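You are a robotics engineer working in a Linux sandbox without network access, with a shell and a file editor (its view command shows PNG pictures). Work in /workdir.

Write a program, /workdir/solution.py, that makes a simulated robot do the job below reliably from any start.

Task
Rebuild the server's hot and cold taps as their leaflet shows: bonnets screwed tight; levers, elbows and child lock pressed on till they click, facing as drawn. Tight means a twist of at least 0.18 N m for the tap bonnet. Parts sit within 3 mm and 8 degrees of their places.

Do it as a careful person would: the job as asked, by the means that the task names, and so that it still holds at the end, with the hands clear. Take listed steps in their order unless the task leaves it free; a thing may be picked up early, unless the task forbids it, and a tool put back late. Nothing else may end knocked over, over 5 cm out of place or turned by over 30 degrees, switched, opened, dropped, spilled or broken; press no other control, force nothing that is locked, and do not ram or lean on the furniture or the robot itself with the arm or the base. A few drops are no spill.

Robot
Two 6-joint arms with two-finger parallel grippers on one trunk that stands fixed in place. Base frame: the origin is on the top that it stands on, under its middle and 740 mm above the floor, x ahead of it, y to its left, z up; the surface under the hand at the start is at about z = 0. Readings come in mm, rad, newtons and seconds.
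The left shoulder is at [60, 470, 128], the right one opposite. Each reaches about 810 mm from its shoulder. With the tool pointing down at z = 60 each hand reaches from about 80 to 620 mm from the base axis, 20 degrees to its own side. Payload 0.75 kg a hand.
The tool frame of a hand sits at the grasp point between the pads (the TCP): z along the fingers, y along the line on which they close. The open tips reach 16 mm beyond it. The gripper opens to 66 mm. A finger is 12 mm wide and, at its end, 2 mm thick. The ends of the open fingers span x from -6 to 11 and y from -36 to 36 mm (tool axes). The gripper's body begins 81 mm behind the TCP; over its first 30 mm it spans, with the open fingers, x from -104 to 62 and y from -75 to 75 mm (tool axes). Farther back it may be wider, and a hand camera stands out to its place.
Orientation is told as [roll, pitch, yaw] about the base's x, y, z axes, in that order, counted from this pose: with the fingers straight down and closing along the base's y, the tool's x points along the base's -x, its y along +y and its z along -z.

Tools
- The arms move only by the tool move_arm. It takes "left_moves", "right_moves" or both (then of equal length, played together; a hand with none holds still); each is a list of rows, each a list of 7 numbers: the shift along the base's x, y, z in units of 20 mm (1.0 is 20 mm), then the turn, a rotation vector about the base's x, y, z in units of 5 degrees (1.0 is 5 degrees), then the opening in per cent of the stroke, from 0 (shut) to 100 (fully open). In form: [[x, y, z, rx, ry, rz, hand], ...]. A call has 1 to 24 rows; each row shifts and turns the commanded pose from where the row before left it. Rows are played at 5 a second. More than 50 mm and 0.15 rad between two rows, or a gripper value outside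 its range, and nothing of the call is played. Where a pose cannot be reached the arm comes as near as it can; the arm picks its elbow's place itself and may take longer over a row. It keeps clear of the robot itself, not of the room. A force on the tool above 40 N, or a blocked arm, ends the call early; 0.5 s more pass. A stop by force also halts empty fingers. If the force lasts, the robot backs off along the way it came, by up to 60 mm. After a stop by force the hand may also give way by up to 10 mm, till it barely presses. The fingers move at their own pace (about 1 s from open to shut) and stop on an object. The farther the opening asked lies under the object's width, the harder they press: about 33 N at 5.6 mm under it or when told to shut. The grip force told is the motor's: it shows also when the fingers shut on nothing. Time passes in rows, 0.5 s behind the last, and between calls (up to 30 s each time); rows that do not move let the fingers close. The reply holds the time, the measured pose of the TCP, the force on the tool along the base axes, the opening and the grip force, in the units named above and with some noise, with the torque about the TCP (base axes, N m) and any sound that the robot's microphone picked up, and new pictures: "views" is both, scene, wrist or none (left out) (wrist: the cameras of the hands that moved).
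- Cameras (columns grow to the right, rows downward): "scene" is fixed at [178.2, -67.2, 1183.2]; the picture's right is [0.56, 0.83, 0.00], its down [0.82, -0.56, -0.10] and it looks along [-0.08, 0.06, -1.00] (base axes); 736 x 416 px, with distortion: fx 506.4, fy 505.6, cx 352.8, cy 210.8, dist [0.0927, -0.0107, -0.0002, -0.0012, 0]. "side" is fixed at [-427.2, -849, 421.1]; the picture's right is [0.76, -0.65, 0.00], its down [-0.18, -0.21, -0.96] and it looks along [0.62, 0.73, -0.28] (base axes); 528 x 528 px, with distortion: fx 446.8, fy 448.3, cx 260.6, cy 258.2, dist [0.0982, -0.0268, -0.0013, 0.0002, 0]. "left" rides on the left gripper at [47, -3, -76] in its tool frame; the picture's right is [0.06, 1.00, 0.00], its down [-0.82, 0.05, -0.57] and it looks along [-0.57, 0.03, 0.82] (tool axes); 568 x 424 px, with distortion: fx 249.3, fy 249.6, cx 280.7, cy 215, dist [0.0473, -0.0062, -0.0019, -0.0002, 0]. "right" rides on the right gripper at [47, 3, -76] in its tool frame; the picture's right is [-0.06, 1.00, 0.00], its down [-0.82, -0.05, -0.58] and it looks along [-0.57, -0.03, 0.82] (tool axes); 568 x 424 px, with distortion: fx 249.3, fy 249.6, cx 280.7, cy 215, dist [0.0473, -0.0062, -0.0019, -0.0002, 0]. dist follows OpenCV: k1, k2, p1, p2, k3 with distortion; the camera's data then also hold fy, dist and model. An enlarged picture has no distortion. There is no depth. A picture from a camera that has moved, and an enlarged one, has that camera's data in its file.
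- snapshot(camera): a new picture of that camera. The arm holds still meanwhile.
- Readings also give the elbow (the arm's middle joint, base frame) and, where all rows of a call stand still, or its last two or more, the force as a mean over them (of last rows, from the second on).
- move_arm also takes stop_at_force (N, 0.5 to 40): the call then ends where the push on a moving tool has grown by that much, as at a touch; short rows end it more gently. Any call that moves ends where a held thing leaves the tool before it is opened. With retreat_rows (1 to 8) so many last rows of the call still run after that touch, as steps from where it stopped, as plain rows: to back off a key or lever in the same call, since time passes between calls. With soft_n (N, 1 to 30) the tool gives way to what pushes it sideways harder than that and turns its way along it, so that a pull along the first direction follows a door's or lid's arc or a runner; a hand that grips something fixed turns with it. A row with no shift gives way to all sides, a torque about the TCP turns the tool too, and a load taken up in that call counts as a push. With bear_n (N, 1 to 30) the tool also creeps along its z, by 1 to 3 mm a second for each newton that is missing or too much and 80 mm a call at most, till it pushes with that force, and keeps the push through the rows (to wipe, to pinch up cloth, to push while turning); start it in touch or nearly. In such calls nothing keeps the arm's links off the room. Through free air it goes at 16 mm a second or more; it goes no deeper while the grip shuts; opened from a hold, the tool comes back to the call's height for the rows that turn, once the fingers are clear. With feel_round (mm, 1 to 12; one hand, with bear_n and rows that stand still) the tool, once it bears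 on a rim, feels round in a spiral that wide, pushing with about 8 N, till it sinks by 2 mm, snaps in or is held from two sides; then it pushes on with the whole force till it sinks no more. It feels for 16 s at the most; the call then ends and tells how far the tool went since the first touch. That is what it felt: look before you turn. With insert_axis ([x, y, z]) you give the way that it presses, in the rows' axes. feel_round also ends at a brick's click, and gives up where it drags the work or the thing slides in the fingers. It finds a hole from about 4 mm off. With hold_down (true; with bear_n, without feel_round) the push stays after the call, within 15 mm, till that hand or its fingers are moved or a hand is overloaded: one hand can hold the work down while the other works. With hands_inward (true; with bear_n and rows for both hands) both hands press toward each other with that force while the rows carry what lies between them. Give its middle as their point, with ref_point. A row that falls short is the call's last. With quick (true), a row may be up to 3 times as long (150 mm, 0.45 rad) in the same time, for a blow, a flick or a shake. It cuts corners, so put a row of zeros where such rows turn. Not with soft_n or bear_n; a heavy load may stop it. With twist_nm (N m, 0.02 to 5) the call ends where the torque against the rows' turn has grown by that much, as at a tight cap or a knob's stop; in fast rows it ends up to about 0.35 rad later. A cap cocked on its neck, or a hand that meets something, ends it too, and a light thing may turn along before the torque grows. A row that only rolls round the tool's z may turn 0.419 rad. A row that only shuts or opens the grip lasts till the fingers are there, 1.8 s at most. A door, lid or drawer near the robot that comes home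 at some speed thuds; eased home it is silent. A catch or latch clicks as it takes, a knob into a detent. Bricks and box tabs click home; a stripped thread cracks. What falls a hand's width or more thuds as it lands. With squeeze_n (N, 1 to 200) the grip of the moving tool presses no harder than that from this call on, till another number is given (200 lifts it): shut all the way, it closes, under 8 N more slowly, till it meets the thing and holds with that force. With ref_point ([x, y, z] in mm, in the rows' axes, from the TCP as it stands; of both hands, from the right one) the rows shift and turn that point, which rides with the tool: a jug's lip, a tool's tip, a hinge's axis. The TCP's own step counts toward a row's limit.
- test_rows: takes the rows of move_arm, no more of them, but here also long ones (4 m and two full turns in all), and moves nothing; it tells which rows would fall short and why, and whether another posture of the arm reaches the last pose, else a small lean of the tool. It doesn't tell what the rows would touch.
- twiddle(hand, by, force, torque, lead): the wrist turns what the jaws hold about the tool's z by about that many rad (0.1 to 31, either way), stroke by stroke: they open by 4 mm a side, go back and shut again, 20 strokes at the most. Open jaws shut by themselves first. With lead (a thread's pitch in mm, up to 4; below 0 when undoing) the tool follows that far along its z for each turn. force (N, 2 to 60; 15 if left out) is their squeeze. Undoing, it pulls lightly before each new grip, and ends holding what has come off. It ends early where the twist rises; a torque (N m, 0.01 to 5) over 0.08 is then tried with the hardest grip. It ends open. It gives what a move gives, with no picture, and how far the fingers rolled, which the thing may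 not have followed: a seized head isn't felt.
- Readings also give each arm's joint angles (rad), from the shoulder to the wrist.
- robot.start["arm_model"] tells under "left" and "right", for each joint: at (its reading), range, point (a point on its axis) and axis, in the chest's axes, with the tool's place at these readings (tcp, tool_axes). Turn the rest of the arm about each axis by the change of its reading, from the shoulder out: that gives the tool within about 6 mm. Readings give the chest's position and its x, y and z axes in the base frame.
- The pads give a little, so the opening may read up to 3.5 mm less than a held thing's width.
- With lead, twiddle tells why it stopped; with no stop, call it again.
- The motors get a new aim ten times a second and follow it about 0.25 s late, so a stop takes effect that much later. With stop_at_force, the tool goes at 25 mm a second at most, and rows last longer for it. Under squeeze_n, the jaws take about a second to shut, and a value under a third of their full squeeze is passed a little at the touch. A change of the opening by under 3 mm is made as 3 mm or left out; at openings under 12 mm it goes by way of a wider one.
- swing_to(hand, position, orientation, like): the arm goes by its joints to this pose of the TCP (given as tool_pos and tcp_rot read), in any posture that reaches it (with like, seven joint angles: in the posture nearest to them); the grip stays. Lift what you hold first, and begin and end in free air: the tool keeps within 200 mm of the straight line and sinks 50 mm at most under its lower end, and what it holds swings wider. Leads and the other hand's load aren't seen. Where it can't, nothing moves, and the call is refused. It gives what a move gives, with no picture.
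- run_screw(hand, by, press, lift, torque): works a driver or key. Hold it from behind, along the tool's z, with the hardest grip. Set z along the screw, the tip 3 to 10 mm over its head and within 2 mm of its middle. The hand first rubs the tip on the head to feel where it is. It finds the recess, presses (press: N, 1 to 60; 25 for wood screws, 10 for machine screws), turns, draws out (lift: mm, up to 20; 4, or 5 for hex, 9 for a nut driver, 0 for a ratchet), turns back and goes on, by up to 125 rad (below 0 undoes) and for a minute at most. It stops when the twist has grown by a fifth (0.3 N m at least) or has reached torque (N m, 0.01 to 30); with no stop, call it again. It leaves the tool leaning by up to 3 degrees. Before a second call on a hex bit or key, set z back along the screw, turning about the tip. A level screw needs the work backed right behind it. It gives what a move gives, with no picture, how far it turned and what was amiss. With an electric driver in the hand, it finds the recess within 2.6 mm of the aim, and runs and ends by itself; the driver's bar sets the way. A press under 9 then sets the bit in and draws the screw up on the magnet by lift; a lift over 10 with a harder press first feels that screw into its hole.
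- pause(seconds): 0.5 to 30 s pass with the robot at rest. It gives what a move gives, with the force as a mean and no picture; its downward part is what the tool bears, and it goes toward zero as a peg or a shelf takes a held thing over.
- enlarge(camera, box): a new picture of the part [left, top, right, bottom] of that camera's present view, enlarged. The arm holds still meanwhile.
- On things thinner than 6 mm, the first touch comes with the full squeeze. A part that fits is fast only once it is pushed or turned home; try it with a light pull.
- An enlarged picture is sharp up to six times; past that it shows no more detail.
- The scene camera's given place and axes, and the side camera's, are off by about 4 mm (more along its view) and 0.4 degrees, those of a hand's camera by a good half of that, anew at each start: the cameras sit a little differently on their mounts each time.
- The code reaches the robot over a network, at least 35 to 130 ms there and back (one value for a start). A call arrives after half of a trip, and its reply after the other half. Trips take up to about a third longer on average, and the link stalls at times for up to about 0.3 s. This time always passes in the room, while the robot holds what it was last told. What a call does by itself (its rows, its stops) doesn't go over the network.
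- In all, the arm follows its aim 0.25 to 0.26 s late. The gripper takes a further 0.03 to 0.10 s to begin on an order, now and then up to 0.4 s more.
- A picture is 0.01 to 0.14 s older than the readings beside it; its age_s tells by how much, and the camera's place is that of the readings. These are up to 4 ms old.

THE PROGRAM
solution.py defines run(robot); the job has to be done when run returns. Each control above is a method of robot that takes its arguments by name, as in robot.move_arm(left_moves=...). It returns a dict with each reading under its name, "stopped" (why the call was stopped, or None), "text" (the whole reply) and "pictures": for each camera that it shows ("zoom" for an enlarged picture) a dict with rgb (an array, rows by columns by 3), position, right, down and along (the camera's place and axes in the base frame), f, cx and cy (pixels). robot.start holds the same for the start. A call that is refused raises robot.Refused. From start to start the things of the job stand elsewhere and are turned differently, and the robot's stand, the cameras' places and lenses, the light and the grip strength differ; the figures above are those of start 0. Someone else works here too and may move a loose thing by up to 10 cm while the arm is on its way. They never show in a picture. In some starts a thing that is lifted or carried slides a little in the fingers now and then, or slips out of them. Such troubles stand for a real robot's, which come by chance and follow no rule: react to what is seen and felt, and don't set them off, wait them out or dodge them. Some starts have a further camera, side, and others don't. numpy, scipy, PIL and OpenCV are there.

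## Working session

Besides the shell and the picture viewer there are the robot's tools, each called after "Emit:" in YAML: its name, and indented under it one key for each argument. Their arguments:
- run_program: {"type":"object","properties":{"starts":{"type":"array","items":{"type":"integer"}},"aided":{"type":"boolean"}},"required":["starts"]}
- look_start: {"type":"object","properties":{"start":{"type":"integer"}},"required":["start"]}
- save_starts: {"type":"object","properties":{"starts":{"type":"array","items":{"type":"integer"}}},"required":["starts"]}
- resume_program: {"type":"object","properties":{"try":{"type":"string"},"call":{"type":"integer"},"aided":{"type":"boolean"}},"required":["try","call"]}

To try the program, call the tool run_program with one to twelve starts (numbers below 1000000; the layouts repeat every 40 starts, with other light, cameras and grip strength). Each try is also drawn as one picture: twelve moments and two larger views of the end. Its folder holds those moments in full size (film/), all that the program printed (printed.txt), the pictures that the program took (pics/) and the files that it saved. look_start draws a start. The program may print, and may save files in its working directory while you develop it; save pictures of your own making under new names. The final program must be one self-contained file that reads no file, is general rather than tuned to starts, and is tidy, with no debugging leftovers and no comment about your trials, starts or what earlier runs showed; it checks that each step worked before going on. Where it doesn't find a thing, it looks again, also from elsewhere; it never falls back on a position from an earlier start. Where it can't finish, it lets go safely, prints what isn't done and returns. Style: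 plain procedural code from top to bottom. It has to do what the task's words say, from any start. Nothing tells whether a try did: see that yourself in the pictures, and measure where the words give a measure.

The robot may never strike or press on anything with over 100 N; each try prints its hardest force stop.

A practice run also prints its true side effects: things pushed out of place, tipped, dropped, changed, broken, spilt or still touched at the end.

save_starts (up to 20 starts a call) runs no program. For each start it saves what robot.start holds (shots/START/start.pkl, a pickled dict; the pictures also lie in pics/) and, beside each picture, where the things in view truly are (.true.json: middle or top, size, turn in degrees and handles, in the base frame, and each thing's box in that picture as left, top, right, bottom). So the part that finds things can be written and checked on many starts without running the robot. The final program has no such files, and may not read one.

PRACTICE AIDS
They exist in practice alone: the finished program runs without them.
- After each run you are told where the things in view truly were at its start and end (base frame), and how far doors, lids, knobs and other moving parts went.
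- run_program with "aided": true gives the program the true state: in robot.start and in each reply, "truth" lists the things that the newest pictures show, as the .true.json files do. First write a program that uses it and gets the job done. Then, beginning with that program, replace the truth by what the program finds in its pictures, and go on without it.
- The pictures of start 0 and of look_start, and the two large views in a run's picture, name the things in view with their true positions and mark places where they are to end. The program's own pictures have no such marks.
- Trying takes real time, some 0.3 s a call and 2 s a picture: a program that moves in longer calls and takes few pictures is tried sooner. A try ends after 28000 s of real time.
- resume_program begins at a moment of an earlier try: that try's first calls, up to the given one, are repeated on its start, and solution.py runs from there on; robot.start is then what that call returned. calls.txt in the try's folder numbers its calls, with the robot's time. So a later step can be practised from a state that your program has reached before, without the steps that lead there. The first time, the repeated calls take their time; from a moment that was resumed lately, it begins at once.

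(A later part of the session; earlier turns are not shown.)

```bash
cd /workdir && cat src/b_models.py src/d_arms.py
```

```text
# -------------------------------------------------------------------------------- the things
# The tap unit's frame lies on the top between the taps, with x toward the manifold and y toward
# the hot tap. A part's frame lies in the middle of its underside, turned as when it is fitted.

HOT, COLD = 1, -1
TAP_Y, POST_X, RIM_Z, MANIFOLD_Z = 48.0, 62.0, 82.0, 63.9
PEDESTAL = np.array([48.0, 0, 18])
COIL_PITCH = 2.9


def tap_unit():
    shape = [box((19.9, 84.85, 29.95), frame((59.9, 0, 33.95)), 5.5),
             box((64.3, 114.3, 2), frame((28.3, 0, 2)), 0.5)]
    for side in (HOT, COLD):
        y = side * TAP_Y
        label = [(45.7, 3.8), (58, 3.8), (58, 34.2), (45.7, 34.2), (45.7, 3.8)]
        shape += [
            turned([(21.5, 5.84), (34.5, 7.6)], [(21.5, 5.84)], (), frame((0, y, 0))),
            turned([(34.5, 7.6), (44, 15.17), (62.1, 15.17)], [(44, 15.17)],
                   [(49.9, -1), (50, 10.27)], frame((0, y, 0))),
            turned([(62.15, 19.12), (65.05, 19.12)], [(62.15, 19.12), (65.05, 19.12)],
                   [(0, 10.27)], frame((0, y, 0))),
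            turned([(65.05, 13.82), (81.2, 13.82), (RIM_Z, 13)], [(80.6, 10.27)],
                   [(80.6, 10.27), (RIM_Z, 11.5)], frame((0, y, 0))),
            turned([(MANIFOLD_Z, 5.08), (74.3, 5.08)], [(MANIFOLD_Z, 5.08)], (),
                   frame((POST_X, y, 0))),
            turned([(13, 7.6), (40, 7.6)], [(40, 7.6)], (), frame((0, y, 50.75), (0, 90, 0))),
            drawn([(a, side * b, MANIFOLD_Z) for a, b in label])]
        shape += [turned([(4, 4.44), (5, 4.44)], [(5, 4.44)], (), frame((x, side * 104.25, 0)))
                  for x in (-26.35, 82.7)]
    return shape


def lever_shape(with_peg):
    shape = [turned([(0, 11), (18.8, 11)], [(0, 11), (18.8, 11)]),
             box((12, 8.95, 5.25), frame((-21, 0, 5.2)), 1.4),
             box((11.8, 12.9, 5.35), frame((-40.05, 0, 5.15)), 3.6)]
    return shape + [turned([(18.8, 3), (24.8, 3), (25.8, 2)], [(25.8, 2)])] * with_peg


def elbow_shape():
    outlet = frame((0, 0, 20.5), (0, 90, 0))
    return [turned([(0.35, 8.95), (25, 8.95), (28, 5.9)], [(0.35, 8.95), (14, 8.95), (28, 5.9)],
                   [(14, 6), (14.1, -1)]),
            turned([(7, 6.2), (28.5, 6.2)], [(28.5, 6.2)], (), outlet),
            turned([(19.85, 8.9), (22, 8.9)], [(19.85, 8.9), (22, 8.9)], (), outlet)]


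UNIT = tap_unit()
UNIT_MIDDLE = frame((30, 0, 50))

SHAPES = {
    "cup": [turned([(0, 8.4), (1.55, 9.93), (19.5, 9.93), (20, 9.5)],
                   [(1.55, 9.93), (6.15, 9.93), (19.5, 9.93), (20, 4.8), (18.45, 3.26)],
                   [(5.9, -1), (6, 3.26), (18.45, 3.26), (20, 4.8)])],
    "stem": [turned([(0, 3), (14.1, 3)], [(0, 3)]),
             turned([(14.1, 7), (16.7, 7)], [(14.1, 7), (16.7, 7)]),
             turned([(16.7, 3), (50.8, 3), (52, 1.8)], [(52, 1.8)])],
    "spring": [turned([(0.7, 6.5), (15, 6.5)], [(0.7, 6.5), (15.3, 6.2), (15.3, 5.05)],
                      [(0, 5.05)])],
    "ring": [turned([(0.5, 18.4), (4.6, 18.4)], [(0.5, 18.4), (4.6, 18.4), (4.5, 14.05), (0.5, 14.05)],
                    [(0, 14.05)])],
    "bonnet": [turned([(0.4, 18.7), (19.5, 18.7), (19.6, 18.5), (22.4, 18.5)],
                      [(0.4, 18.7), (22.3, 18.5), (22.4, 4.05), (1.2, 14.4)],
                      [(0, 15.6), (19, 14.4), (19.1, 4.05)])],
    "elbow": elbow_shape(),
    "red lever": lever_shape(True),
    "blue lever": lever_shape(False),
    "block": [box((75, 28, 4), frame((0, 0, 4))),
              turned([(8, 16), (18, 16)], [(8, 16), (18, 16)], (), frame((48, 0, 0))),
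              turned([(8, 3.5), (16, 3.5)], [(16, 3.5)]),
              turned([(8, 8.5), (18, 8.5)], [(8, 8.5), (18, 8.5), (18, 3.5)], (), frame((-48, 0, 0)))],
    "leaflet": [box((1, 210, 152), frame((76, 0, 132), (0, 30, 0)))],
    "lock": [turned([(0.1, 9), (11.6, 9), (13.6, 7)], [(0.1, 9), (11.6, 9), (13.6, 7), (0, 4.3)],
                    [(8.5, 3.3), (8.6, -1)])],
}

# The edge of a finger near its tip as the hand's camera sees it; y counts from the pad.
FINGER_EDGE = np.array([(13.35, 13.05, -9.35), (8.42, 1.65, 15.97), (8.72, 0, 15.06),
                        (-1.09, -0.1, 14.85), (-10.05, 2.43, -9.35)])
# Cuts through a finger: z, least and greatest x, inner and outer y.
FINGER_CUTS = np.array([(15.5, -1.1, 8.6, 0, 2), (-9.35, -10.05, 13.35, 2.4, 13.05),
                        (-35, -22.5, 22, 4.8, 23), (-50, -30, 30, 6, 28), (-78, -22, 22, 8, 28)])


def finger_points(points, width):
    return [(points + [0, width / 2, 0]) * [1, side, 1] for side in (1, -1)]


def hand_balls(width):
    """Balls (x, y, z, radius, margin) in the tool frame that cover the hand."""
    balls = []
    for z in (14.6, 12, 8.5, 4, -2, -9, -18, -30, -45, -64):
        low, high, inner, outer = (np.interp(-z, -FINGER_CUTS[:, 0], c) for c in FINGER_CUTS.T[1:])
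        r = (outer - inner) / 2
        for x in np.linspace(low + r, high - r, 3):
            balls += [(x, side * (width / 2 + inner + r), z, r, (15 - z) / 25) for side in (1, -1)]
    balls += [(x, y, -90, 14, 4) for x in (-12, 12) for y in np.linspace(-64, 64, 8)]
    balls += [(x, y, z, 16, 5) for x, z in ((-92, -110), (-71, -123)) for y in (-8, 8)]
    balls += [(51, 0, -82, 12, 4), (33, 0, -84, 8, 4), (-45, 0, -122, 16, 5), (-8, 0, -115, 28, 5),
              (0, 0, -150, 32, 6), (0, 0, -195, 42, 8)]
    return np.array(balls)


PINCH, TIP = np.array([3.7, 0, 14.0]), np.array([3.7, 0, 16.0])
UPRIGHT, LYING, INVERTED = (0, 0, 0), (0, 90, 0), (180, 0, 0)
ANY_HUE = (-180, 540)


def hold(point, width, turns=range(0, 360, 15), axis=(0, 0, 1), cost=0.0, aside=0.0):
    """Frames in a part, with y along the line on which the fingers close, and its width there."""
    frames = [frame(point, np.multiply(axis, turn)) @ frame((0, aside, 0)) for turn in turns]
    return Record(frames=frames, width=width, cost=cost)


def kind(sides, colour, rests, holds, seat, mouth, let_go, squeeze, **more):
    """colour: one or more ranges of its lightness, chroma and hue.
    rests: the ways it can rest on a top, as turns about its x, y and z; the usual ones lead.
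    seat, mouth, let_go: its underside's height when home, at the first touch and when released.
    clear: the height from which it has to come straight down.
    stir, lead: the circling and the offset toward the camera with which it is put in.
    short: how far toward the shoulder it is aimed; on an edge, the arm gives way outward.
    lean: the most that the tool may lean while it is put in.
    cant: how the tool is tipped for that, so that a finger inside it keeps off the stem.
    opens: how much the fingers open to let it go.
    top: the height on it where it is pressed home, and the fingers' opening for that.
    """
    usual = dict(usual=1, x=0.0, round=True, soft=False, clear=mouth, stir=0.6, lead=0.0, short=0.0,
                 lean=29, cant=np.eye(4), opens=8, top=None, grey=ANY_HUE in colour)
    return Record(sides=sides, colour=np.reshape(colour, (-1, 3, 2)), rests=rests, holds=holds, seat=seat,
                  mouth=mouth, let_go=let_go, squeeze=squeeze, **{**usual, **more})


def lever_kind(side, colour, tilt):
    return kind([side], colour, [UPRIGHT, (180, -tilt, 0), (90, 0, -2.5), (-90, 0, 2.5)],
                [hold((0, 0, 9), 22, (0, 180, -15, 15, 165, 195)),
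                 hold((-18, 0, 5.2), 10.5, (90, -90), (1, 0, 0), 0.5)],
                95, 108.2, 99, 15, round=False, top=(18.8, 13))


# In the leaflet's order.
KINDS = {
    "cup": kind([HOT, COLD], [(15, 101), (12, 150), (160, 215), (1, 25), (4, 150), (135, 225)],
                [UPRIGHT, LYING, INVERTED],
                [hold((0, 0, 15), 19.8)], 50, RIM_Z, 73, 5, soft=True, stir=1.2, lead=0.7),
    "stem": kind([HOT, COLD], [(0, 72), (0, 19), ANY_HUE], [UPRIGHT, (0, 96.7, 0)],
                 [hold((0, 0, 32), 6), hold((0, 0, 45), 6, cost=0.5)], 56, 70, 60, 10, clear=RIM_Z,
                 lean=59),
    "spring": kind([HOT, COLD], [(0, 101), (0, 24), ANY_HUE], [UPRIGHT, LYING],
                   [hold((0, 0, 9.5), 12.6)], 72.7, 108, 90, 8, usual=2, lean=59),
    "ring": kind([HOT, COLD], [(0, 55), (0, 15), ANY_HUE], [UPRIGHT],
                 [hold((0, 0, 2.8), 5.3, aside=15.75)], 66, 84, 82.3, 10, clear=108, opens=3, stir=0,
                 cant=swing(PINCH - [0, 15.75, 0], (6, 0, 0))),
    "bonnet": kind([HOT, COLD], [(48, 101), (0, 27), ANY_HUE], [UPRIGHT, LYING, INVERTED],
                   [hold((0, 0, 12), 37)], 71, 88, 78, 12, clear=108),
    "elbow": kind([HOT, COLD], [(15, 90), (46, 150), (39, 68)],
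                  [(90, 0, -5.3), (-90, 0, 5.3), UPRIGHT, (0, 37, 0), (180, 3, 0)],
                  [hold((0, 0, 15), 18, (0, 180)), hold((9.9, 0, 20.35), 37.8, (90, 270), cost=2),
                   hold((0, 0, 14), 28, (90, -90), (1, 0, 0), 2)],
                  64, 76, 67, 6, usual=2, x=POST_X, round=False, soft=True, short=1.0, top=(28, 0)),
    "red lever": lever_kind(HOT, [(15, 95), (22, 150), (5, 43)], 18),
    "blue lever": lever_kind(COLD, [(10, 101), (11, 150), (240, 305)], 12.5),
    "lock": kind([HOT], [(45, 101), (14, 150), (88, 120), (30, 101), (48, 150), (70, 120)],
                 [UPRIGHT, LYING, INVERTED], [hold((0, 0, 6.5), 18)], 114, 121, 117, 12,
                 top=(13.6, 0)),
}

# -------------------------------------------------------------------------------------- arms
# Joint angles q are the true ones, counted alike for both arms; a reading is q - offsets.

HANDS = ("left", "right")
FINGERS_DOWN = np.diag([-1.0, 1.0, -1.0])
LOWEST = np.array([-2.4, -1.6, 0.3, -2.3, 0.3, -2.9])
HIGHEST = np.array([2.4, 1.17, 2.85, 2.3, 2.12, 2.9])
FRICTION = np.array([2.2, 3.5, 7.0, 1.5, 2.5, 2.0]) / 1000
STROKE = 66.0


def read_pose(reply, hand):
    axes = Rotation.from_euler("xyz", reply[hand + "_tcp_rot"]).as_matrix() @ FINGERS_DOWN
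    return pose_of(axes, reply[hand + "_tool_pos"])


def arm_links(arm, q):
    """The tool's pose, the elbow and the wrist for one or many sets of joint angles."""
    yaw, rise = q[..., 0], q[..., 1] + arm.bend
    elbow = arm.shoulder + arm.upper * np.stack(
        [np.cos(yaw) * np.sin(rise), np.sin(yaw) * np.sin(rise), np.cos(rise)], -1)
    forearm = Rotation.from_euler("ZY", np.stack([yaw, q[..., 1] + q[..., 2] - np.pi / 2], -1))
    wrist = elbow + arm.fore * forearm.apply([1, 0, 0])
    axes = (forearm * Rotation.from_euler("XYX", q[..., 3:])).as_matrix()
    axes = axes[..., [2, 1, 0]] * [-1, 1, 1]
    return pose_of(axes, wrist + arm.tool * axes[..., 2]), elbow, wrist


def tool_pose(arm, q):
    return arm_links(arm, q)[0]


def joints_for(arm, pose):
    """Joint angles for one or many poses; too far a pose gets the arm stretched straight."""
    wrist = pose[..., :3, 3] - arm.tool * pose[..., :3, 2] - arm.shoulder
    far = norm(wrist, axis=-1)
    upper, fore = arm.upper, arm.fore
    at_shoulder = np.arccos(np.clip((far ** 2 + upper ** 2 - fore ** 2) / (2 * far * upper), -1, 1))
    at_elbow = np.arccos(np.clip((upper ** 2 + fore ** 2 - far ** 2) / (2 * upper * fore), -1, 1))
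    yaw = np.arctan2(wrist[..., 1], wrist[..., 0])
    shoulder = np.arccos(wrist[..., 2] / far) - at_shoulder - arm.bend
    elbow = np.pi - at_elbow + arm.bend
    forearm = Rotation.from_euler("ZY", np.stack([yaw, shoulder + elbow - np.pi / 2], -1))
    hand = Rotation.from_matrix((pose[..., :3, :3] * [-1, 1, 1])[..., [2, 1, 0]])
    return np.concatenate([np.stack([yaw, shoulder, elbow], -1),
                           (forearm.inv() * hand).as_euler("XYX")], -1)


def in_range(arm, q):
    q = q - arm.offsets
    return ((q > LOWEST) & (q < HIGHEST)).all(-1)


def make_arm(start, hand):
    model = start["arm_model"][hand]
    shoulder, elbow, wrist = np.array(model["point"])[[1, 3, 5]]
    upper = elbow - shoulder
    out = np.cross(model["axis"][1], [0, 0, 1])
    picture = start["pictures"][hand]
    read = read_pose(start, hand)
    arm = Record(hand=hand, side=np.sign(shoulder[1]),
                 shoulder=shoulder + np.round(start["chest position"]), upper=norm(upper),
                 bend=np.arctan2(upper @ out, upper[2]) - model["at"][1],
                 fore=norm(wrist - elbow), tool=norm(model["tcp"] - wrist),
                 offsets=np.zeros(6), given_mount=inv(read) @ camera_pose(picture),
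                 lens=make_view(picture), order=read, order_known=False, opening=STROKE,
                 lag=np.zeros(6))
    arm.mount = arm.given_mount
    return arm


def take_readings(job, reply):
    job.reply = reply
    for arm in job.arms:
        arm.q = joints_for(arm, read_pose(reply, arm.hand)) + arm.offsets
        arm.pose = tool_pose(arm, arm.q)
        arm.width = reply[arm.hand + "_width"]
    return reply


def drag(arm, q):
    """How far the joints' orders lie beyond them: a part for weight, and a part for friction."""
    pose, _, wrist = arm_links(arm, q)
    wrist, tool = (norm(p[..., :2] - arm.shoulder[:2], axis=-1) for p in (wrist, pose[..., :3, 3]))
    weight, friction = np.zeros(np.shape(q)), np.zeros(np.shape(q)) + FRICTION
    weight[..., 1] = 0.001 - 2.45e-5 * (wrist + tool)
    weight[..., 2] = -0.0045 - 6e-5 * (tool - wrist)
    friction[..., 1] += 1.6e-5 * (wrist + tool)
    return weight + arm.lag, friction


def orders_for(arm, path):
    """Joint orders that lead along a path although each joint sticks within a band of friction."""
    orders, rest, sense = [], arm.q, np.zeros(6)
    for q, weight, friction in zip(path, *drag(arm, np.array(path))):
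        moves = np.abs(q - rest) > 7e-4
        sense = np.where(moves, np.sign(q - rest), sense)
        rest = np.where(moves, q, rest)
        orders.append(q - arm.offsets + weight + sense * friction)
    return np.array(orders), sense


def play(job, arm, poses, **options):
    """Orders a run of poses, one a row. Tells whether it was played to its end."""
    rows, last = [], arm.order
    for pose in poses:
        shift = pose[:3, 3] - last[:3, 3]
        turn = Rotation.from_matrix(pose[:3, :3] @ last[:3, :3].T).as_rotvec()
        count = int(max(norm(shift) / 48, norm(turn) / 0.145)) + 1
        row = np.r_[shift / 20 / count, np.degrees(turn) / 5 / count, arm.opening / STROKE * 100]
        rows += [[float(x) for x in row]] * count
        last = pose
    for first in range(0, len(rows), 24):
        reply = job.robot.move_arm(**{arm.hand + "_moves": rows[first:first + 24]}, **options)
        take_readings(job, reply)
        job.clicks += "snap" in reply["text"]
        if reply["stopped"] or "out of reach" in reply["text"]:
            arm.order, arm.order_known = resting_order(arm), False
            if "commanded pose is now the measured one" in reply["text"]:
                arm.order = read_pose(reply, arm.hand)
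            return False
    arm.order = last
    return True


def resting_order(arm):
    return tool_pose(arm, arm.q - arm.offsets + drag(arm, arm.q)[0])


def renew_order(job, arm):
    """The ordered pose drifts, and after a stop it is known only roughly. In free air, this sets
    it anew."""
    order = resting_order(arm)
    angles = Rotation.from_matrix(order[:3, :3] @ FINGERS_DOWN).as_euler("xyz")
    try:
        take_readings(job, job.robot.swing_to(
            hand=arm.hand, position=order[:3, 3].tolist(), orientation=angles.tolist(),
            like=job.reply[arm.hand + "_joint angles"]))
        arm.order, arm.order_known = order, True
    except job.robot.Refused:
        pass


def follow(job, arm, path, free=True, **options):
    """Moves through a list of joint angles, one a row."""
    orders, sense = orders_for(arm, path)
    done = play(job, arm, tool_pose(arm, orders), **options)
    if done and free:
        arm.lag = np.clip(arm.lag + 0.35 * np.abs(sense) * (path[-1] - arm.q), -0.03, 0.03)
    return done


def straight(start, goal, step, degrees=7.0):
    """Poses along the straight line, without its start."""
    shift = goal[:3, 3] - start[:3, 3]
    turn = Rotation.from_matrix(goal[:3, :3] @ start[:3, :3].T).as_rotvec()
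    count = int(max(norm(shift) / step, np.degrees(norm(turn)) / degrees)) + 1
    share = np.arange(1, count + 1)[:, None] / count
    return pose_of(Rotation.from_rotvec(turn * share).as_matrix() @ start[:3, :3],
                   start[:3, 3] + shift * share)


def glide(job, arm, goal, step=15.0, **options):
    """Moves the tool straight to a pose."""
    return follow(job, arm, joints_for(arm, straight(arm.pose, goal, step)), **options)


def set_grip(job, arm, opening, **options):
    arm.opening = float(np.clip(opening, 0, STROKE))
    return play(job, arm, [resting_order(arm)], **options)


def shut(job, arm, squeeze):
    """Shuts the fingers and waits till they hold."""
    set_grip(job, arm, 0, squeeze_n=squeeze)
    for _ in range(3):
        if job.reply[arm.hand + "_gripper_force"] < 0.6 * min(squeeze, 25):
            take_readings(job, job.robot.pause(seconds=0.6))


def holds_something(job, arm):
    """Waits till the shutting fingers stand, and tells whether there is something between them."""
    for _ in range(8):
        width = arm.width
        take_readings(job, job.robot.pause(seconds=0.6))
        if width - arm.width < 0.3:
            break
    return arm.width > 1.5


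def hand_view(job, arm, points=None):
    """A picture from the hand's camera, enlarged as far as still shows some points."""
    lens = arm.lens
    lens.pose = arm.pose @ arm.mount
    u = np.array([(0, 0), lens.size]) if points is None else pixels(lens, points)
    view = make_view(shrunk(take_picture(job, arm.hand, lens, u, 4.0), 560), lens.pose)
    for cuts in (FINGER_CUTS[:2], FINGER_CUTS[1:3], FINGER_CUTS[2:4]):
        corners = np.array([(c[i], c[j], c[0]) for c in cuts for i in (1, 2) for j in (3, 4)])
        for finger in finger_points(corners, arm.width):
            mask_out(view, apply(arm.pose, finger), 2 + view.f / (150 if cuts[0, 0] > 0 else 50))
    return view


def take_picture(job, camera, lens, u, most):
    """The part of a camera's view that holds the pixels u."""
    size = np.array(lens.size, float)
    low, high = np.clip(u.min(0), 0, size), np.clip(u.max(0), 0, size)
    share = max(((high - low) / size).max(), 1 / most)
    if share > 0.9:
        return job.robot.snapshot(camera=camera)["pictures"][camera]
    corner = np.clip((low + high - share * size) / 2, 0, size - share * size)
    window = [int(round(x)) for x in np.r_[corner, corner + share * size]]
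    return job.robot.enlarge(camera=camera, box=window)["pictures"]["zoom"]
```

```bash
cd /workdir && cat src/g_finding.py src/i_searching.py
```

```text
# ----------------------------------------------------------------------------------- finding

RESTING, PERCHED = (4, 4, 0.8, 0.6, 0.6, 4), (4, 4, 3, 8, 8, 8)


def thing(name, pose, quality=1.0, doubt=3.0):
    """side: the tap that it is on; fast: fastened there; doubt: the margin that the arms keep;
    near: seen from close by; spread: how far a new fit may move it."""
    return Record(kind=name, pose=pose, quality=quality, doubt=doubt, side=None, fast=False,
                  clicked=False, near=False, spread=RESTING)


def place_of(part):
    return apply(part.pose, middle_of(SHAPES[part.kind]))


def loose(job, name):
    return [part for part in job.things if part.kind == name and part.side is None]


def forget(job, gone):
    job.things = [part for part in job.things if not any(part is other for other in gone)]


def fitted_pieces(job):
    return [piece for part in job.things if part.side is not None
            for piece in placed(SHAPES[part.kind], part.pose)]


def block_pieces(job):
    return [piece for block in loose(job, "block") for piece in placed(SHAPES["block"], block.pose)]


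def floor_at(job, point):
    """The height of the top, plate or block under a point."""
    slabs = placed(UNIT[1:2], job.unit) + [p for p in block_pieces(job) if p.form == "box"]
    return max([0.0] + [2 * slab.half[2] for slab in slabs
                        if distance_to(slab, np.r_[point[:2], slab.half[2]]) < 0])


def resting(name, rest):
    """A part's pose at rest on the origin, with its middle straight above that."""
    turn = pose_of(Rotation.from_euler("XYZ", rest, degrees=True).as_matrix(), 0)
    middle = apply(turn, middle_of(SHAPES[name]))
    return frame((-middle[0], -middle[1], -heights_of(SHAPES[name], turn)[0])) @ turn


def coloured(view, name):
    """Which pixels have a part's colour; grey takes on some of a picture's strong tint."""
    light, a, b = np.moveaxis(view.lab, 2, 0)
    tint = max(np.median(np.hypot(a, b)[::8, ::8]) / 38, 1) if KINDS[name].grey else 1
    values = np.dstack([light, np.hypot(a, b) / tint, np.degrees(np.arctan2(b, a)) % 360])
    return np.any([((values >= limits[:, 0]) & (values <= limits[:, 1])).all(2)
                   for limits in KINDS[name].colour], 0)


def colour_share(view, name, pose, screens=()):
    """How much of a part has its colour, as far as it is in sight."""
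    points = apply(pose, inner_points(SHAPES[name]))
    points = points[in_sight(view, points) & ~hidden_by(screens, points, view.pose[:3, 3])]
    x, y = np.round(pixels(view, points)).astype(int).T
    return float(coloured(view, name)[y, x].mean()) if len(points) else 0.0


def mask_points(view, points, margin):
    """Ignores the convex hull of some points, widened by a margin in mm."""
    points = points[apply(inv(view.pose), points)[:, 2] > 40]
    if len(points):
        mask_out(view, points, margin * scale_at(view, points.mean(0)))


def colour_outside(view, name, pose):
    """The share of the pixels of a part's colour that lie outside its outline."""
    covered = Record(**{**vars(view), "mask": view.mask.copy()})
    for piece in placed(SHAPES[name], pose):
        mask_points(covered, hull_points(piece), 1)
    right = coloured(view, name)
    return np.sum(right & (covered.mask == 0)) / (np.sum(right & (view.mask == 0)) + 1)


def mask_robot(job, view):
    for piece in robot_body(job):
        mask_points(view, hull_points(piece), 10)
    for arm in job.arms:
        pose, elbow, wrist = arm_links(arm, arm.q)
        joints = [arm.shoulder, elbow, wrist, apply(pose, (0, 0, -100)), pose[:3, 3]]
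        links = list(zip(joints, joints[1:], (70, 50, 55, 60)))
        for a, b, radius in links[:1 if norm(view.pose[:3, 3] - pose[:3, 3]) < 100 else 4]:
            mask_points(view, np.linspace(a, b, 8), radius)


def mask_known(job, view):
    """Ignores the robot, the leaflet and what stands on the unit's plate."""
    mask_robot(job, view)
    pieces = solid(placed(UNIT[:1] + UNIT[2:], job.unit)) + fitted_pieces(job)
    for piece in pieces + [placed(SHAPES["leaflet"], b.pose)[0] for b in loose(job, "leaflet")]:
        mask_points(view, hull_points(piece), 1.5)


def within_reach(job, points):
    away = np.min([norm((points - arm.shoulder)[..., :2], axis=-1) for arm in job.arms], 0)
    return (away < 660) & (points[..., 0] > -140) & (np.abs(points[..., 1]) < 580)


def footprint(name):
    return norm(np.ptp(inner_points(SHAPES[name])[:, :2], axis=0))


def likely_pixels(job, view, name):
    """Pixels over the top where there are edges of a part's colour, the likeliest first."""
    scale = scale_at(view, on_plane(view, np.array(view.size) / 2, 0))
    shrink = max(1, round(scale / 1.8))
    edges = np.maximum(edge_responses(view, shrink), 0).max(0)
    right, masked = (cv2.resize(x, edges.shape[::-1], interpolation=cv2.INTER_NEAREST)
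                     for x in (coloured(view, name).astype(np.uint8), view.mask))
    size, near = footprint(name) * scale / shrink, np.ones((5, 5), np.uint8)
    signs = edges * cv2.dilate(right, near) * (cv2.dilate(masked, near) == 0)
    signs = cv2.GaussianBlur(signs, (0, 0), 0.3 * size)
    around = cv2.dilate(signs, np.ones((int(0.6 * size) * 2 + 1,) * 2, np.uint8))
    y, x = np.nonzero((signs >= around) & (signs > 0.012))
    peaks = shrink * np.c_[x, y][np.argsort(-signs[y, x])]
    return [peak for peak in peaks if within_reach(job, on_plane(view, peak, 10))][:10]


def coils_near(view, point):
    """The pixel and the heading of a lying spring, told by the stripes of its coils, or None."""
    x, y = np.meshgrid(*[np.arange(-24, 24, 0.5)] * 2)
    u = pixels(view, point + np.stack([x, y, 0 * x], -1)).astype(np.float32)
    light = cv2.remap(view.rgb, u, None, cv2.INTER_LINEAR, None, cv2.BORDER_REPLICATE).mean(2)
    light -= cv2.GaussianBlur(light, (0, 0), 3)
    unrest = np.sqrt(cv2.GaussianBlur(light ** 2, (0, 0), 7)) + 8
    turns, stripes = np.radians(np.arange(0, 180, 4)), []
    for turn in turns:
        phase = (x * np.cos(turn) + y * np.sin(turn)) * 2 * np.pi / COIL_PITCH
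        wave = cv2.GaussianBlur(np.dstack([light * np.cos(phase), light * np.sin(phase)]), (0, 0), 7)
        stripes.append(norm(wave, axis=2) * (np.hypot(x, y) < 14))
    k, i, j = np.unravel_index(np.argmax(stripes), np.shape(stripes))
    least = 0.36 if scale_at(view, point) < 2.5 else 0.28
    return (u[i, j], np.degrees(turns[k])) if stripes[k][i, j] > least * unrest[i, j] else None


def on_glitter(view, pose, reach):
    """A lying spring's pose shifted onto its glitter; its outline would fit its shadow too."""
    middle = apply(pose, middle_of(SHAPES["spring"]))
    scale = scale_at(view, middle)
    size = int(1.2 * scale) + 1
    glitter = cv2.morphologyEx(view.lab[..., 0], cv2.MORPH_TOPHAT, np.ones((2 * size - 1,) * 2))
    glitter = cv2.dilate(np.minimum(glitter, 25) * (view.mask == 0), np.ones((size, size)))
    shifts = np.indices(view.mask.shape)[::-1].reshape(2, -1).T - pixels(view, middle)
    beyond = np.maximum(norm(shifts, axis=1) - reach * scale, 0)
    best = np.argmax(cv2.GaussianBlur(glitter, (0, 0), 4 * scale).ravel() - beyond)
    return slid(view, pose, middle, shifts[best])


def share_in_sight(view, part):
    return in_sight(view, apply(part.pose, inner_points(SHAPES[part.kind]))).mean()


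def identify(job, view, name, pixel, rest, floor=None):
    """A part that rests in a certain way near some pixel, or None."""
    shape, at_rest, place = SHAPES[name], resting(name, rest), on_plane(view, pixel, 11)
    turns = (0,) if KINDS[name].round and rest[1] == 0 else range(0, 360, 12)
    reach, coiled = 6 + 0.45 * footprint(name), name == "spring" and rest == LYING
    if coiled:
        coils = coils_near(view, place)
        if coils is None:
            return None
        pixel, turns, reach = coils[0], coils[1:], 1.5
    middle = apply(at_rest, middle_of(shape))[2]
    floor = floor or floor_at(job, on_plane(view, pixel, middle + 4))
    foot = on_plane(view, pixel, floor + middle)[:2]
    poses = [frame((*foot, floor), (0, 0, turn)) @ at_rest for turn in turns]
    poses = [on_glitter(view, poses[0], 6)] if coiled else poses
    grain = max(0.8, 1.2 / scale_at(view, place)) * (1 + (len(poses) > 1))
    screens = [p for p in block_pieces(job) if name != "ring" and distance_to(p, place) < 50]
    found = locate(view, shape, poses, reach, grain, (4, 4, 0.7, 1, 1, 2 if coiled else 7), screens)
    part = thing(name, found.pose, found.quality + 0.15 * coiled)
    if rest not in KINDS[name].rests[:KINDS[name].usual] and (name, rest) != ("bonnet", INVERTED):
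        part.quality *= 0.87
    plain = name == "spring" or (name == "bonnet" and part.quality > 0.74)
    if part.quality > 0.5 and share_in_sight(view, part) > 0.6 and (
            colour_share(view, name, part.pose, screens) > (0.25 if plain else 0.45)):
        return part
    return None


def identify_ring(job, view, pixel):
    """A ring lies on a block's pedestal, or else lower. Notes that block."""
    ring = identify(job, view, "ring", pixel, UPRIGHT, PEDESTAL[2])
    if ring:
        centre = ring.pose[:3, 3]
        poses = [frame(centre, (0, 0, turn)) @ frame(-PEDESTAL) for turn in range(0, 360, 5)]
        found = locate(view, SHAPES["block"], poses, 3, 2.0, (3, 3, 0.5, 0.3, 0.3, 3),
                       placed(SHAPES["ring"], ring.pose))
        if found.quality > 0.36 and found.count > 120:
            note(job, thing("block", found.pose, found.quality * min(found.count / 250, 1), 0.5))
        if any(norm(apply(block.pose, PEDESTAL) - centre) < 12 for block in loose(job, "block")):
            return ring
    ring = max(filter(None, [ring, identify(job, view, "ring", pixel, UPRIGHT)]),
               key=lambda ring: ring.quality, default=None)
    return ring and thing("ring", ring.pose, 0.8 * ring.quality)


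def note(job, part):
    """Adds a find, unless something that fits better is known to lie there."""
    def same_place(other):
        gap = norm((place_of(other) - place_of(part))[:2])
        if other.kind == part.kind:
            return gap < (0.7 * footprint(part.kind) if part.kind in KINDS else 60)
        return gap < 10 and other.kind in KINDS and part.kind in KINDS

    rivals = [other for other in job.things if other.side is None and same_place(other)]
    if all(part.quality > other.quality for other in rivals):
        forget(job, rivals)
        job.things.append(part)


def wanted(job, name):
    """The taps that still lack a part of some kind."""
    served = [part.side for part in job.things if part.kind == name]
    return [side for side in KINDS[name].sides if side not in served]


def scan(job, view):
    """Notes the loose parts in a picture. A kind that was dropped may lie in any way."""
    mask_known(job, view)
    finds = [identify_ring(job, view, pixel) for pixel in likely_pixels(job, view, "ring")]
    for name, spec in KINDS.items():
        if name != "ring" and wanted(job, name):
            rests = spec.rests if name in job.dropped else spec.rests[:spec.usual]
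            finds += [identify(job, view, name, pixel, rest)
                      for pixel in likely_pixels(job, view, name) for rest in rests]
    for part in sorted(filter(None, finds), key=lambda part: -part.quality):
        if share_in_sight(view, part) > 0.5:
            if any(norm(place_of(part) - place) < 12 for place in job.found_empty):
                part.quality = 0.5
            part.near = norm(place_of(part) - view.pose[:3, 3]) < 280
            part.quality += 0.2 * part.near
            note(job, part)
            for piece in placed(SHAPES[part.kind], part.pose):
                mask_points(view, hull_points(piece), 2)


# --------------------------------------------------------------------------------- searching

SURE = 0.66


def scene_view(job, window=None):
    """The scene camera's picture, or a part of it, with that camera's place corrected."""
    if window is None:
        picture = job.robot.snapshot(camera="scene")["pictures"]["scene"]
    else:
        picture = job.robot.enlarge(camera="scene", box=window)["pictures"]["zoom"]
    return make_view(picture, job.scene_shift @ camera_pose(picture))


def find_unit(job, view):
    poses = [frame((x, y, 0), (0, 0, turn))
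             for x in (120, 260, 400) for y in (-130, 0, 130) for turn in range(-16, 17, 8)]
    found = locate(view, UNIT, poses, 90, 3, (15, 15, 0.1, 0.01, 0.01, 5), keep=4)
    if found.quality > 0.55 and found.count > 200:
        job.unit = found.pose


def find_leaflet(job, view):
    poses = [frame((x, y, 0), (0, 0, turn))
             for x in (400, 520) for y in (-150, 0, 150) for turn in range(-15, 16, 3)]
    found = locate(view, SHAPES["leaflet"], poses, 90, 6, (15, 15, 0.1, 0.01, 0.01, 5), keep=5)
    if found.quality > 0.65 and found.count > 50:
        forget(job, loose(job, "leaflet"))
        job.things.append(thing("leaflet", found.pose, doubt=10))


def find_fixtures(job):
    """Finds the tap unit and the leaflet roughly: from above, or else with the hands' cameras."""
    for arm in [None] + job.arms:
        if arm:
            take_turn(job, arm)
            travel(job, arm, drawn_in(arm, -0.8 * arm.side))
        view = hand_view(job, arm) if arm else scene_view(job)
        if job.unit is None:
            find_unit(job, view)
        if not loose(job, "leaflet"):
            find_leaflet(job, view)
        if job.unit is not None and loose(job, "leaflet"):
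            break
    return job.unit is not None


def align_scene(job):
    """Corrects the scene camera's place by the tap unit, which the arms have measured."""
    view = scene_view(job)
    found = locate(view, UNIT, [job.unit], 25, 2, (15, 15, 5, 0.5, 0.5, 2))
    if found.quality > 0.55:
        job.scene_shift = job.unit @ inv(found.pose)
        view.pose = job.scene_shift @ view.pose
        find_leaflet(job, view)
    return view


def go_look(job, arm, point, distance, anew=False):
    """Brings the open hand's camera to where it has a free sight of a point and round it; anew:
    from another side."""
    take_turn(job, arm)
    poses = np.array([pointing(arm, point, lean, roll, (12, 0, distance))
                      for lean in range(-30, 46, 15) for roll in range(-150, 151, 30)])
    q = joints_for(arm, poses)
    turn = np.abs(q[:, 5] - arm.q[5])
    costs = posture_costs(job, arm, poses, poses, STROKE) + 0.3 * turn + 6 * anew * (turn < 1.3)
    if point[2] < MANIFOLD_Z:
        costs = with_sight(job, costs, poses @ arm.mount, point, 16)
    return costs.min() < np.inf and travel(job, arm, q[costs.argmin()], STROKE)


def look_closer(job, part, arm=None):
    """Replaces a find by what a close picture shows there."""
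    place = place_of(part)
    arm = arm or nearest_arm(job, place)
    arrived = go_look(job, arm, place, 100)
    forget(job, [part])
    if arrived:
        scan(job, hand_view(job, arm, round_about(place, 65)))
    if not any(norm(place_of(other) - place) < 20 for other in loose(job, part.kind)):
        job.found_empty.append(place)


def table_spots(job):
    """Points on the top where a part may lie."""
    spots = np.array([(x, y, 10.0) for x in range(-120, 630, 30) for y in range(-540, 541, 30)])
    free = within_reach(job, spots)
    for piece in robot_body(job) + placed(UNIT[:1], job.unit):
        free &= distance_to(piece, spots) > 4
    for leaflet in loose(job, "leaflet"):
        x, y, _ = apply(inv(leaflet.pose), spots).T
        free &= (x < 0) | (np.abs(y) > 215)
    return spots[free]


def unseen_in(view, spots):
    seen = [in_sight(view, spots + offset) for offset in round_about(np.zeros(3), 12)]
    return spots[~np.all(seen, 0)]


def missing(job, names):
    return [name for name in names
            if sum(part.quality > SURE for part in loose(job, name)) < len(wanted(job, name))]


def search(job, names, everywhere):
    """Looks for parts of some kinds: from above, then with the hands, either where that view is
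    blocked or everywhere."""
    for arm in job.arms:
        park(job, arm)
    spots = unseen = table_spots(job)
    size, u = np.array(job.scene.size), pixels(job.scene, spots)
    for corner in np.ndindex(4, 4):
        low = np.array(corner) / 3 * 0.7 * size
        if ((u > low) & (u < low + 0.3 * size)).all(1).sum() > 3:
            view = scene_view(job, [int(x) for x in np.r_[low, low + 0.3 * size]])
            scan(job, view)
            unseen = unseen_in(view, unseen)
    for name in names:
        for part in likeliest(job, name):
            if part.quality <= SURE:
                look_closer(job, part)
    unseen = spots if everywhere else unseen
    while len(unseen) and missing(job, names):
        crowd = (norm(unseen[:, None] - unseen, axis=2) < 80).sum(1)
        spot = unseen[np.argmax(crowd * np.exp(-norm(unseen - job.unit[:3, 3], axis=1) / 120))]
        arm = nearest_arm(job, spot)
        if go_look(job, arm, spot, 150):
            view = hand_view(job, arm, round_about(spot, 100))
            scan(job, view)
            unseen = unseen_in(view, unseen)
        unseen = unseen[norm(unseen - spot, axis=1) > 50]
    job.dropped.update(missing(job, names))
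    for name in KINDS:
        surplus = sorted(loose(job, name), key=lambda part: -part.quality)[len(wanted(job, name)):]
        forget(job, [part for part in surplus if part.quality < 0.75])
```

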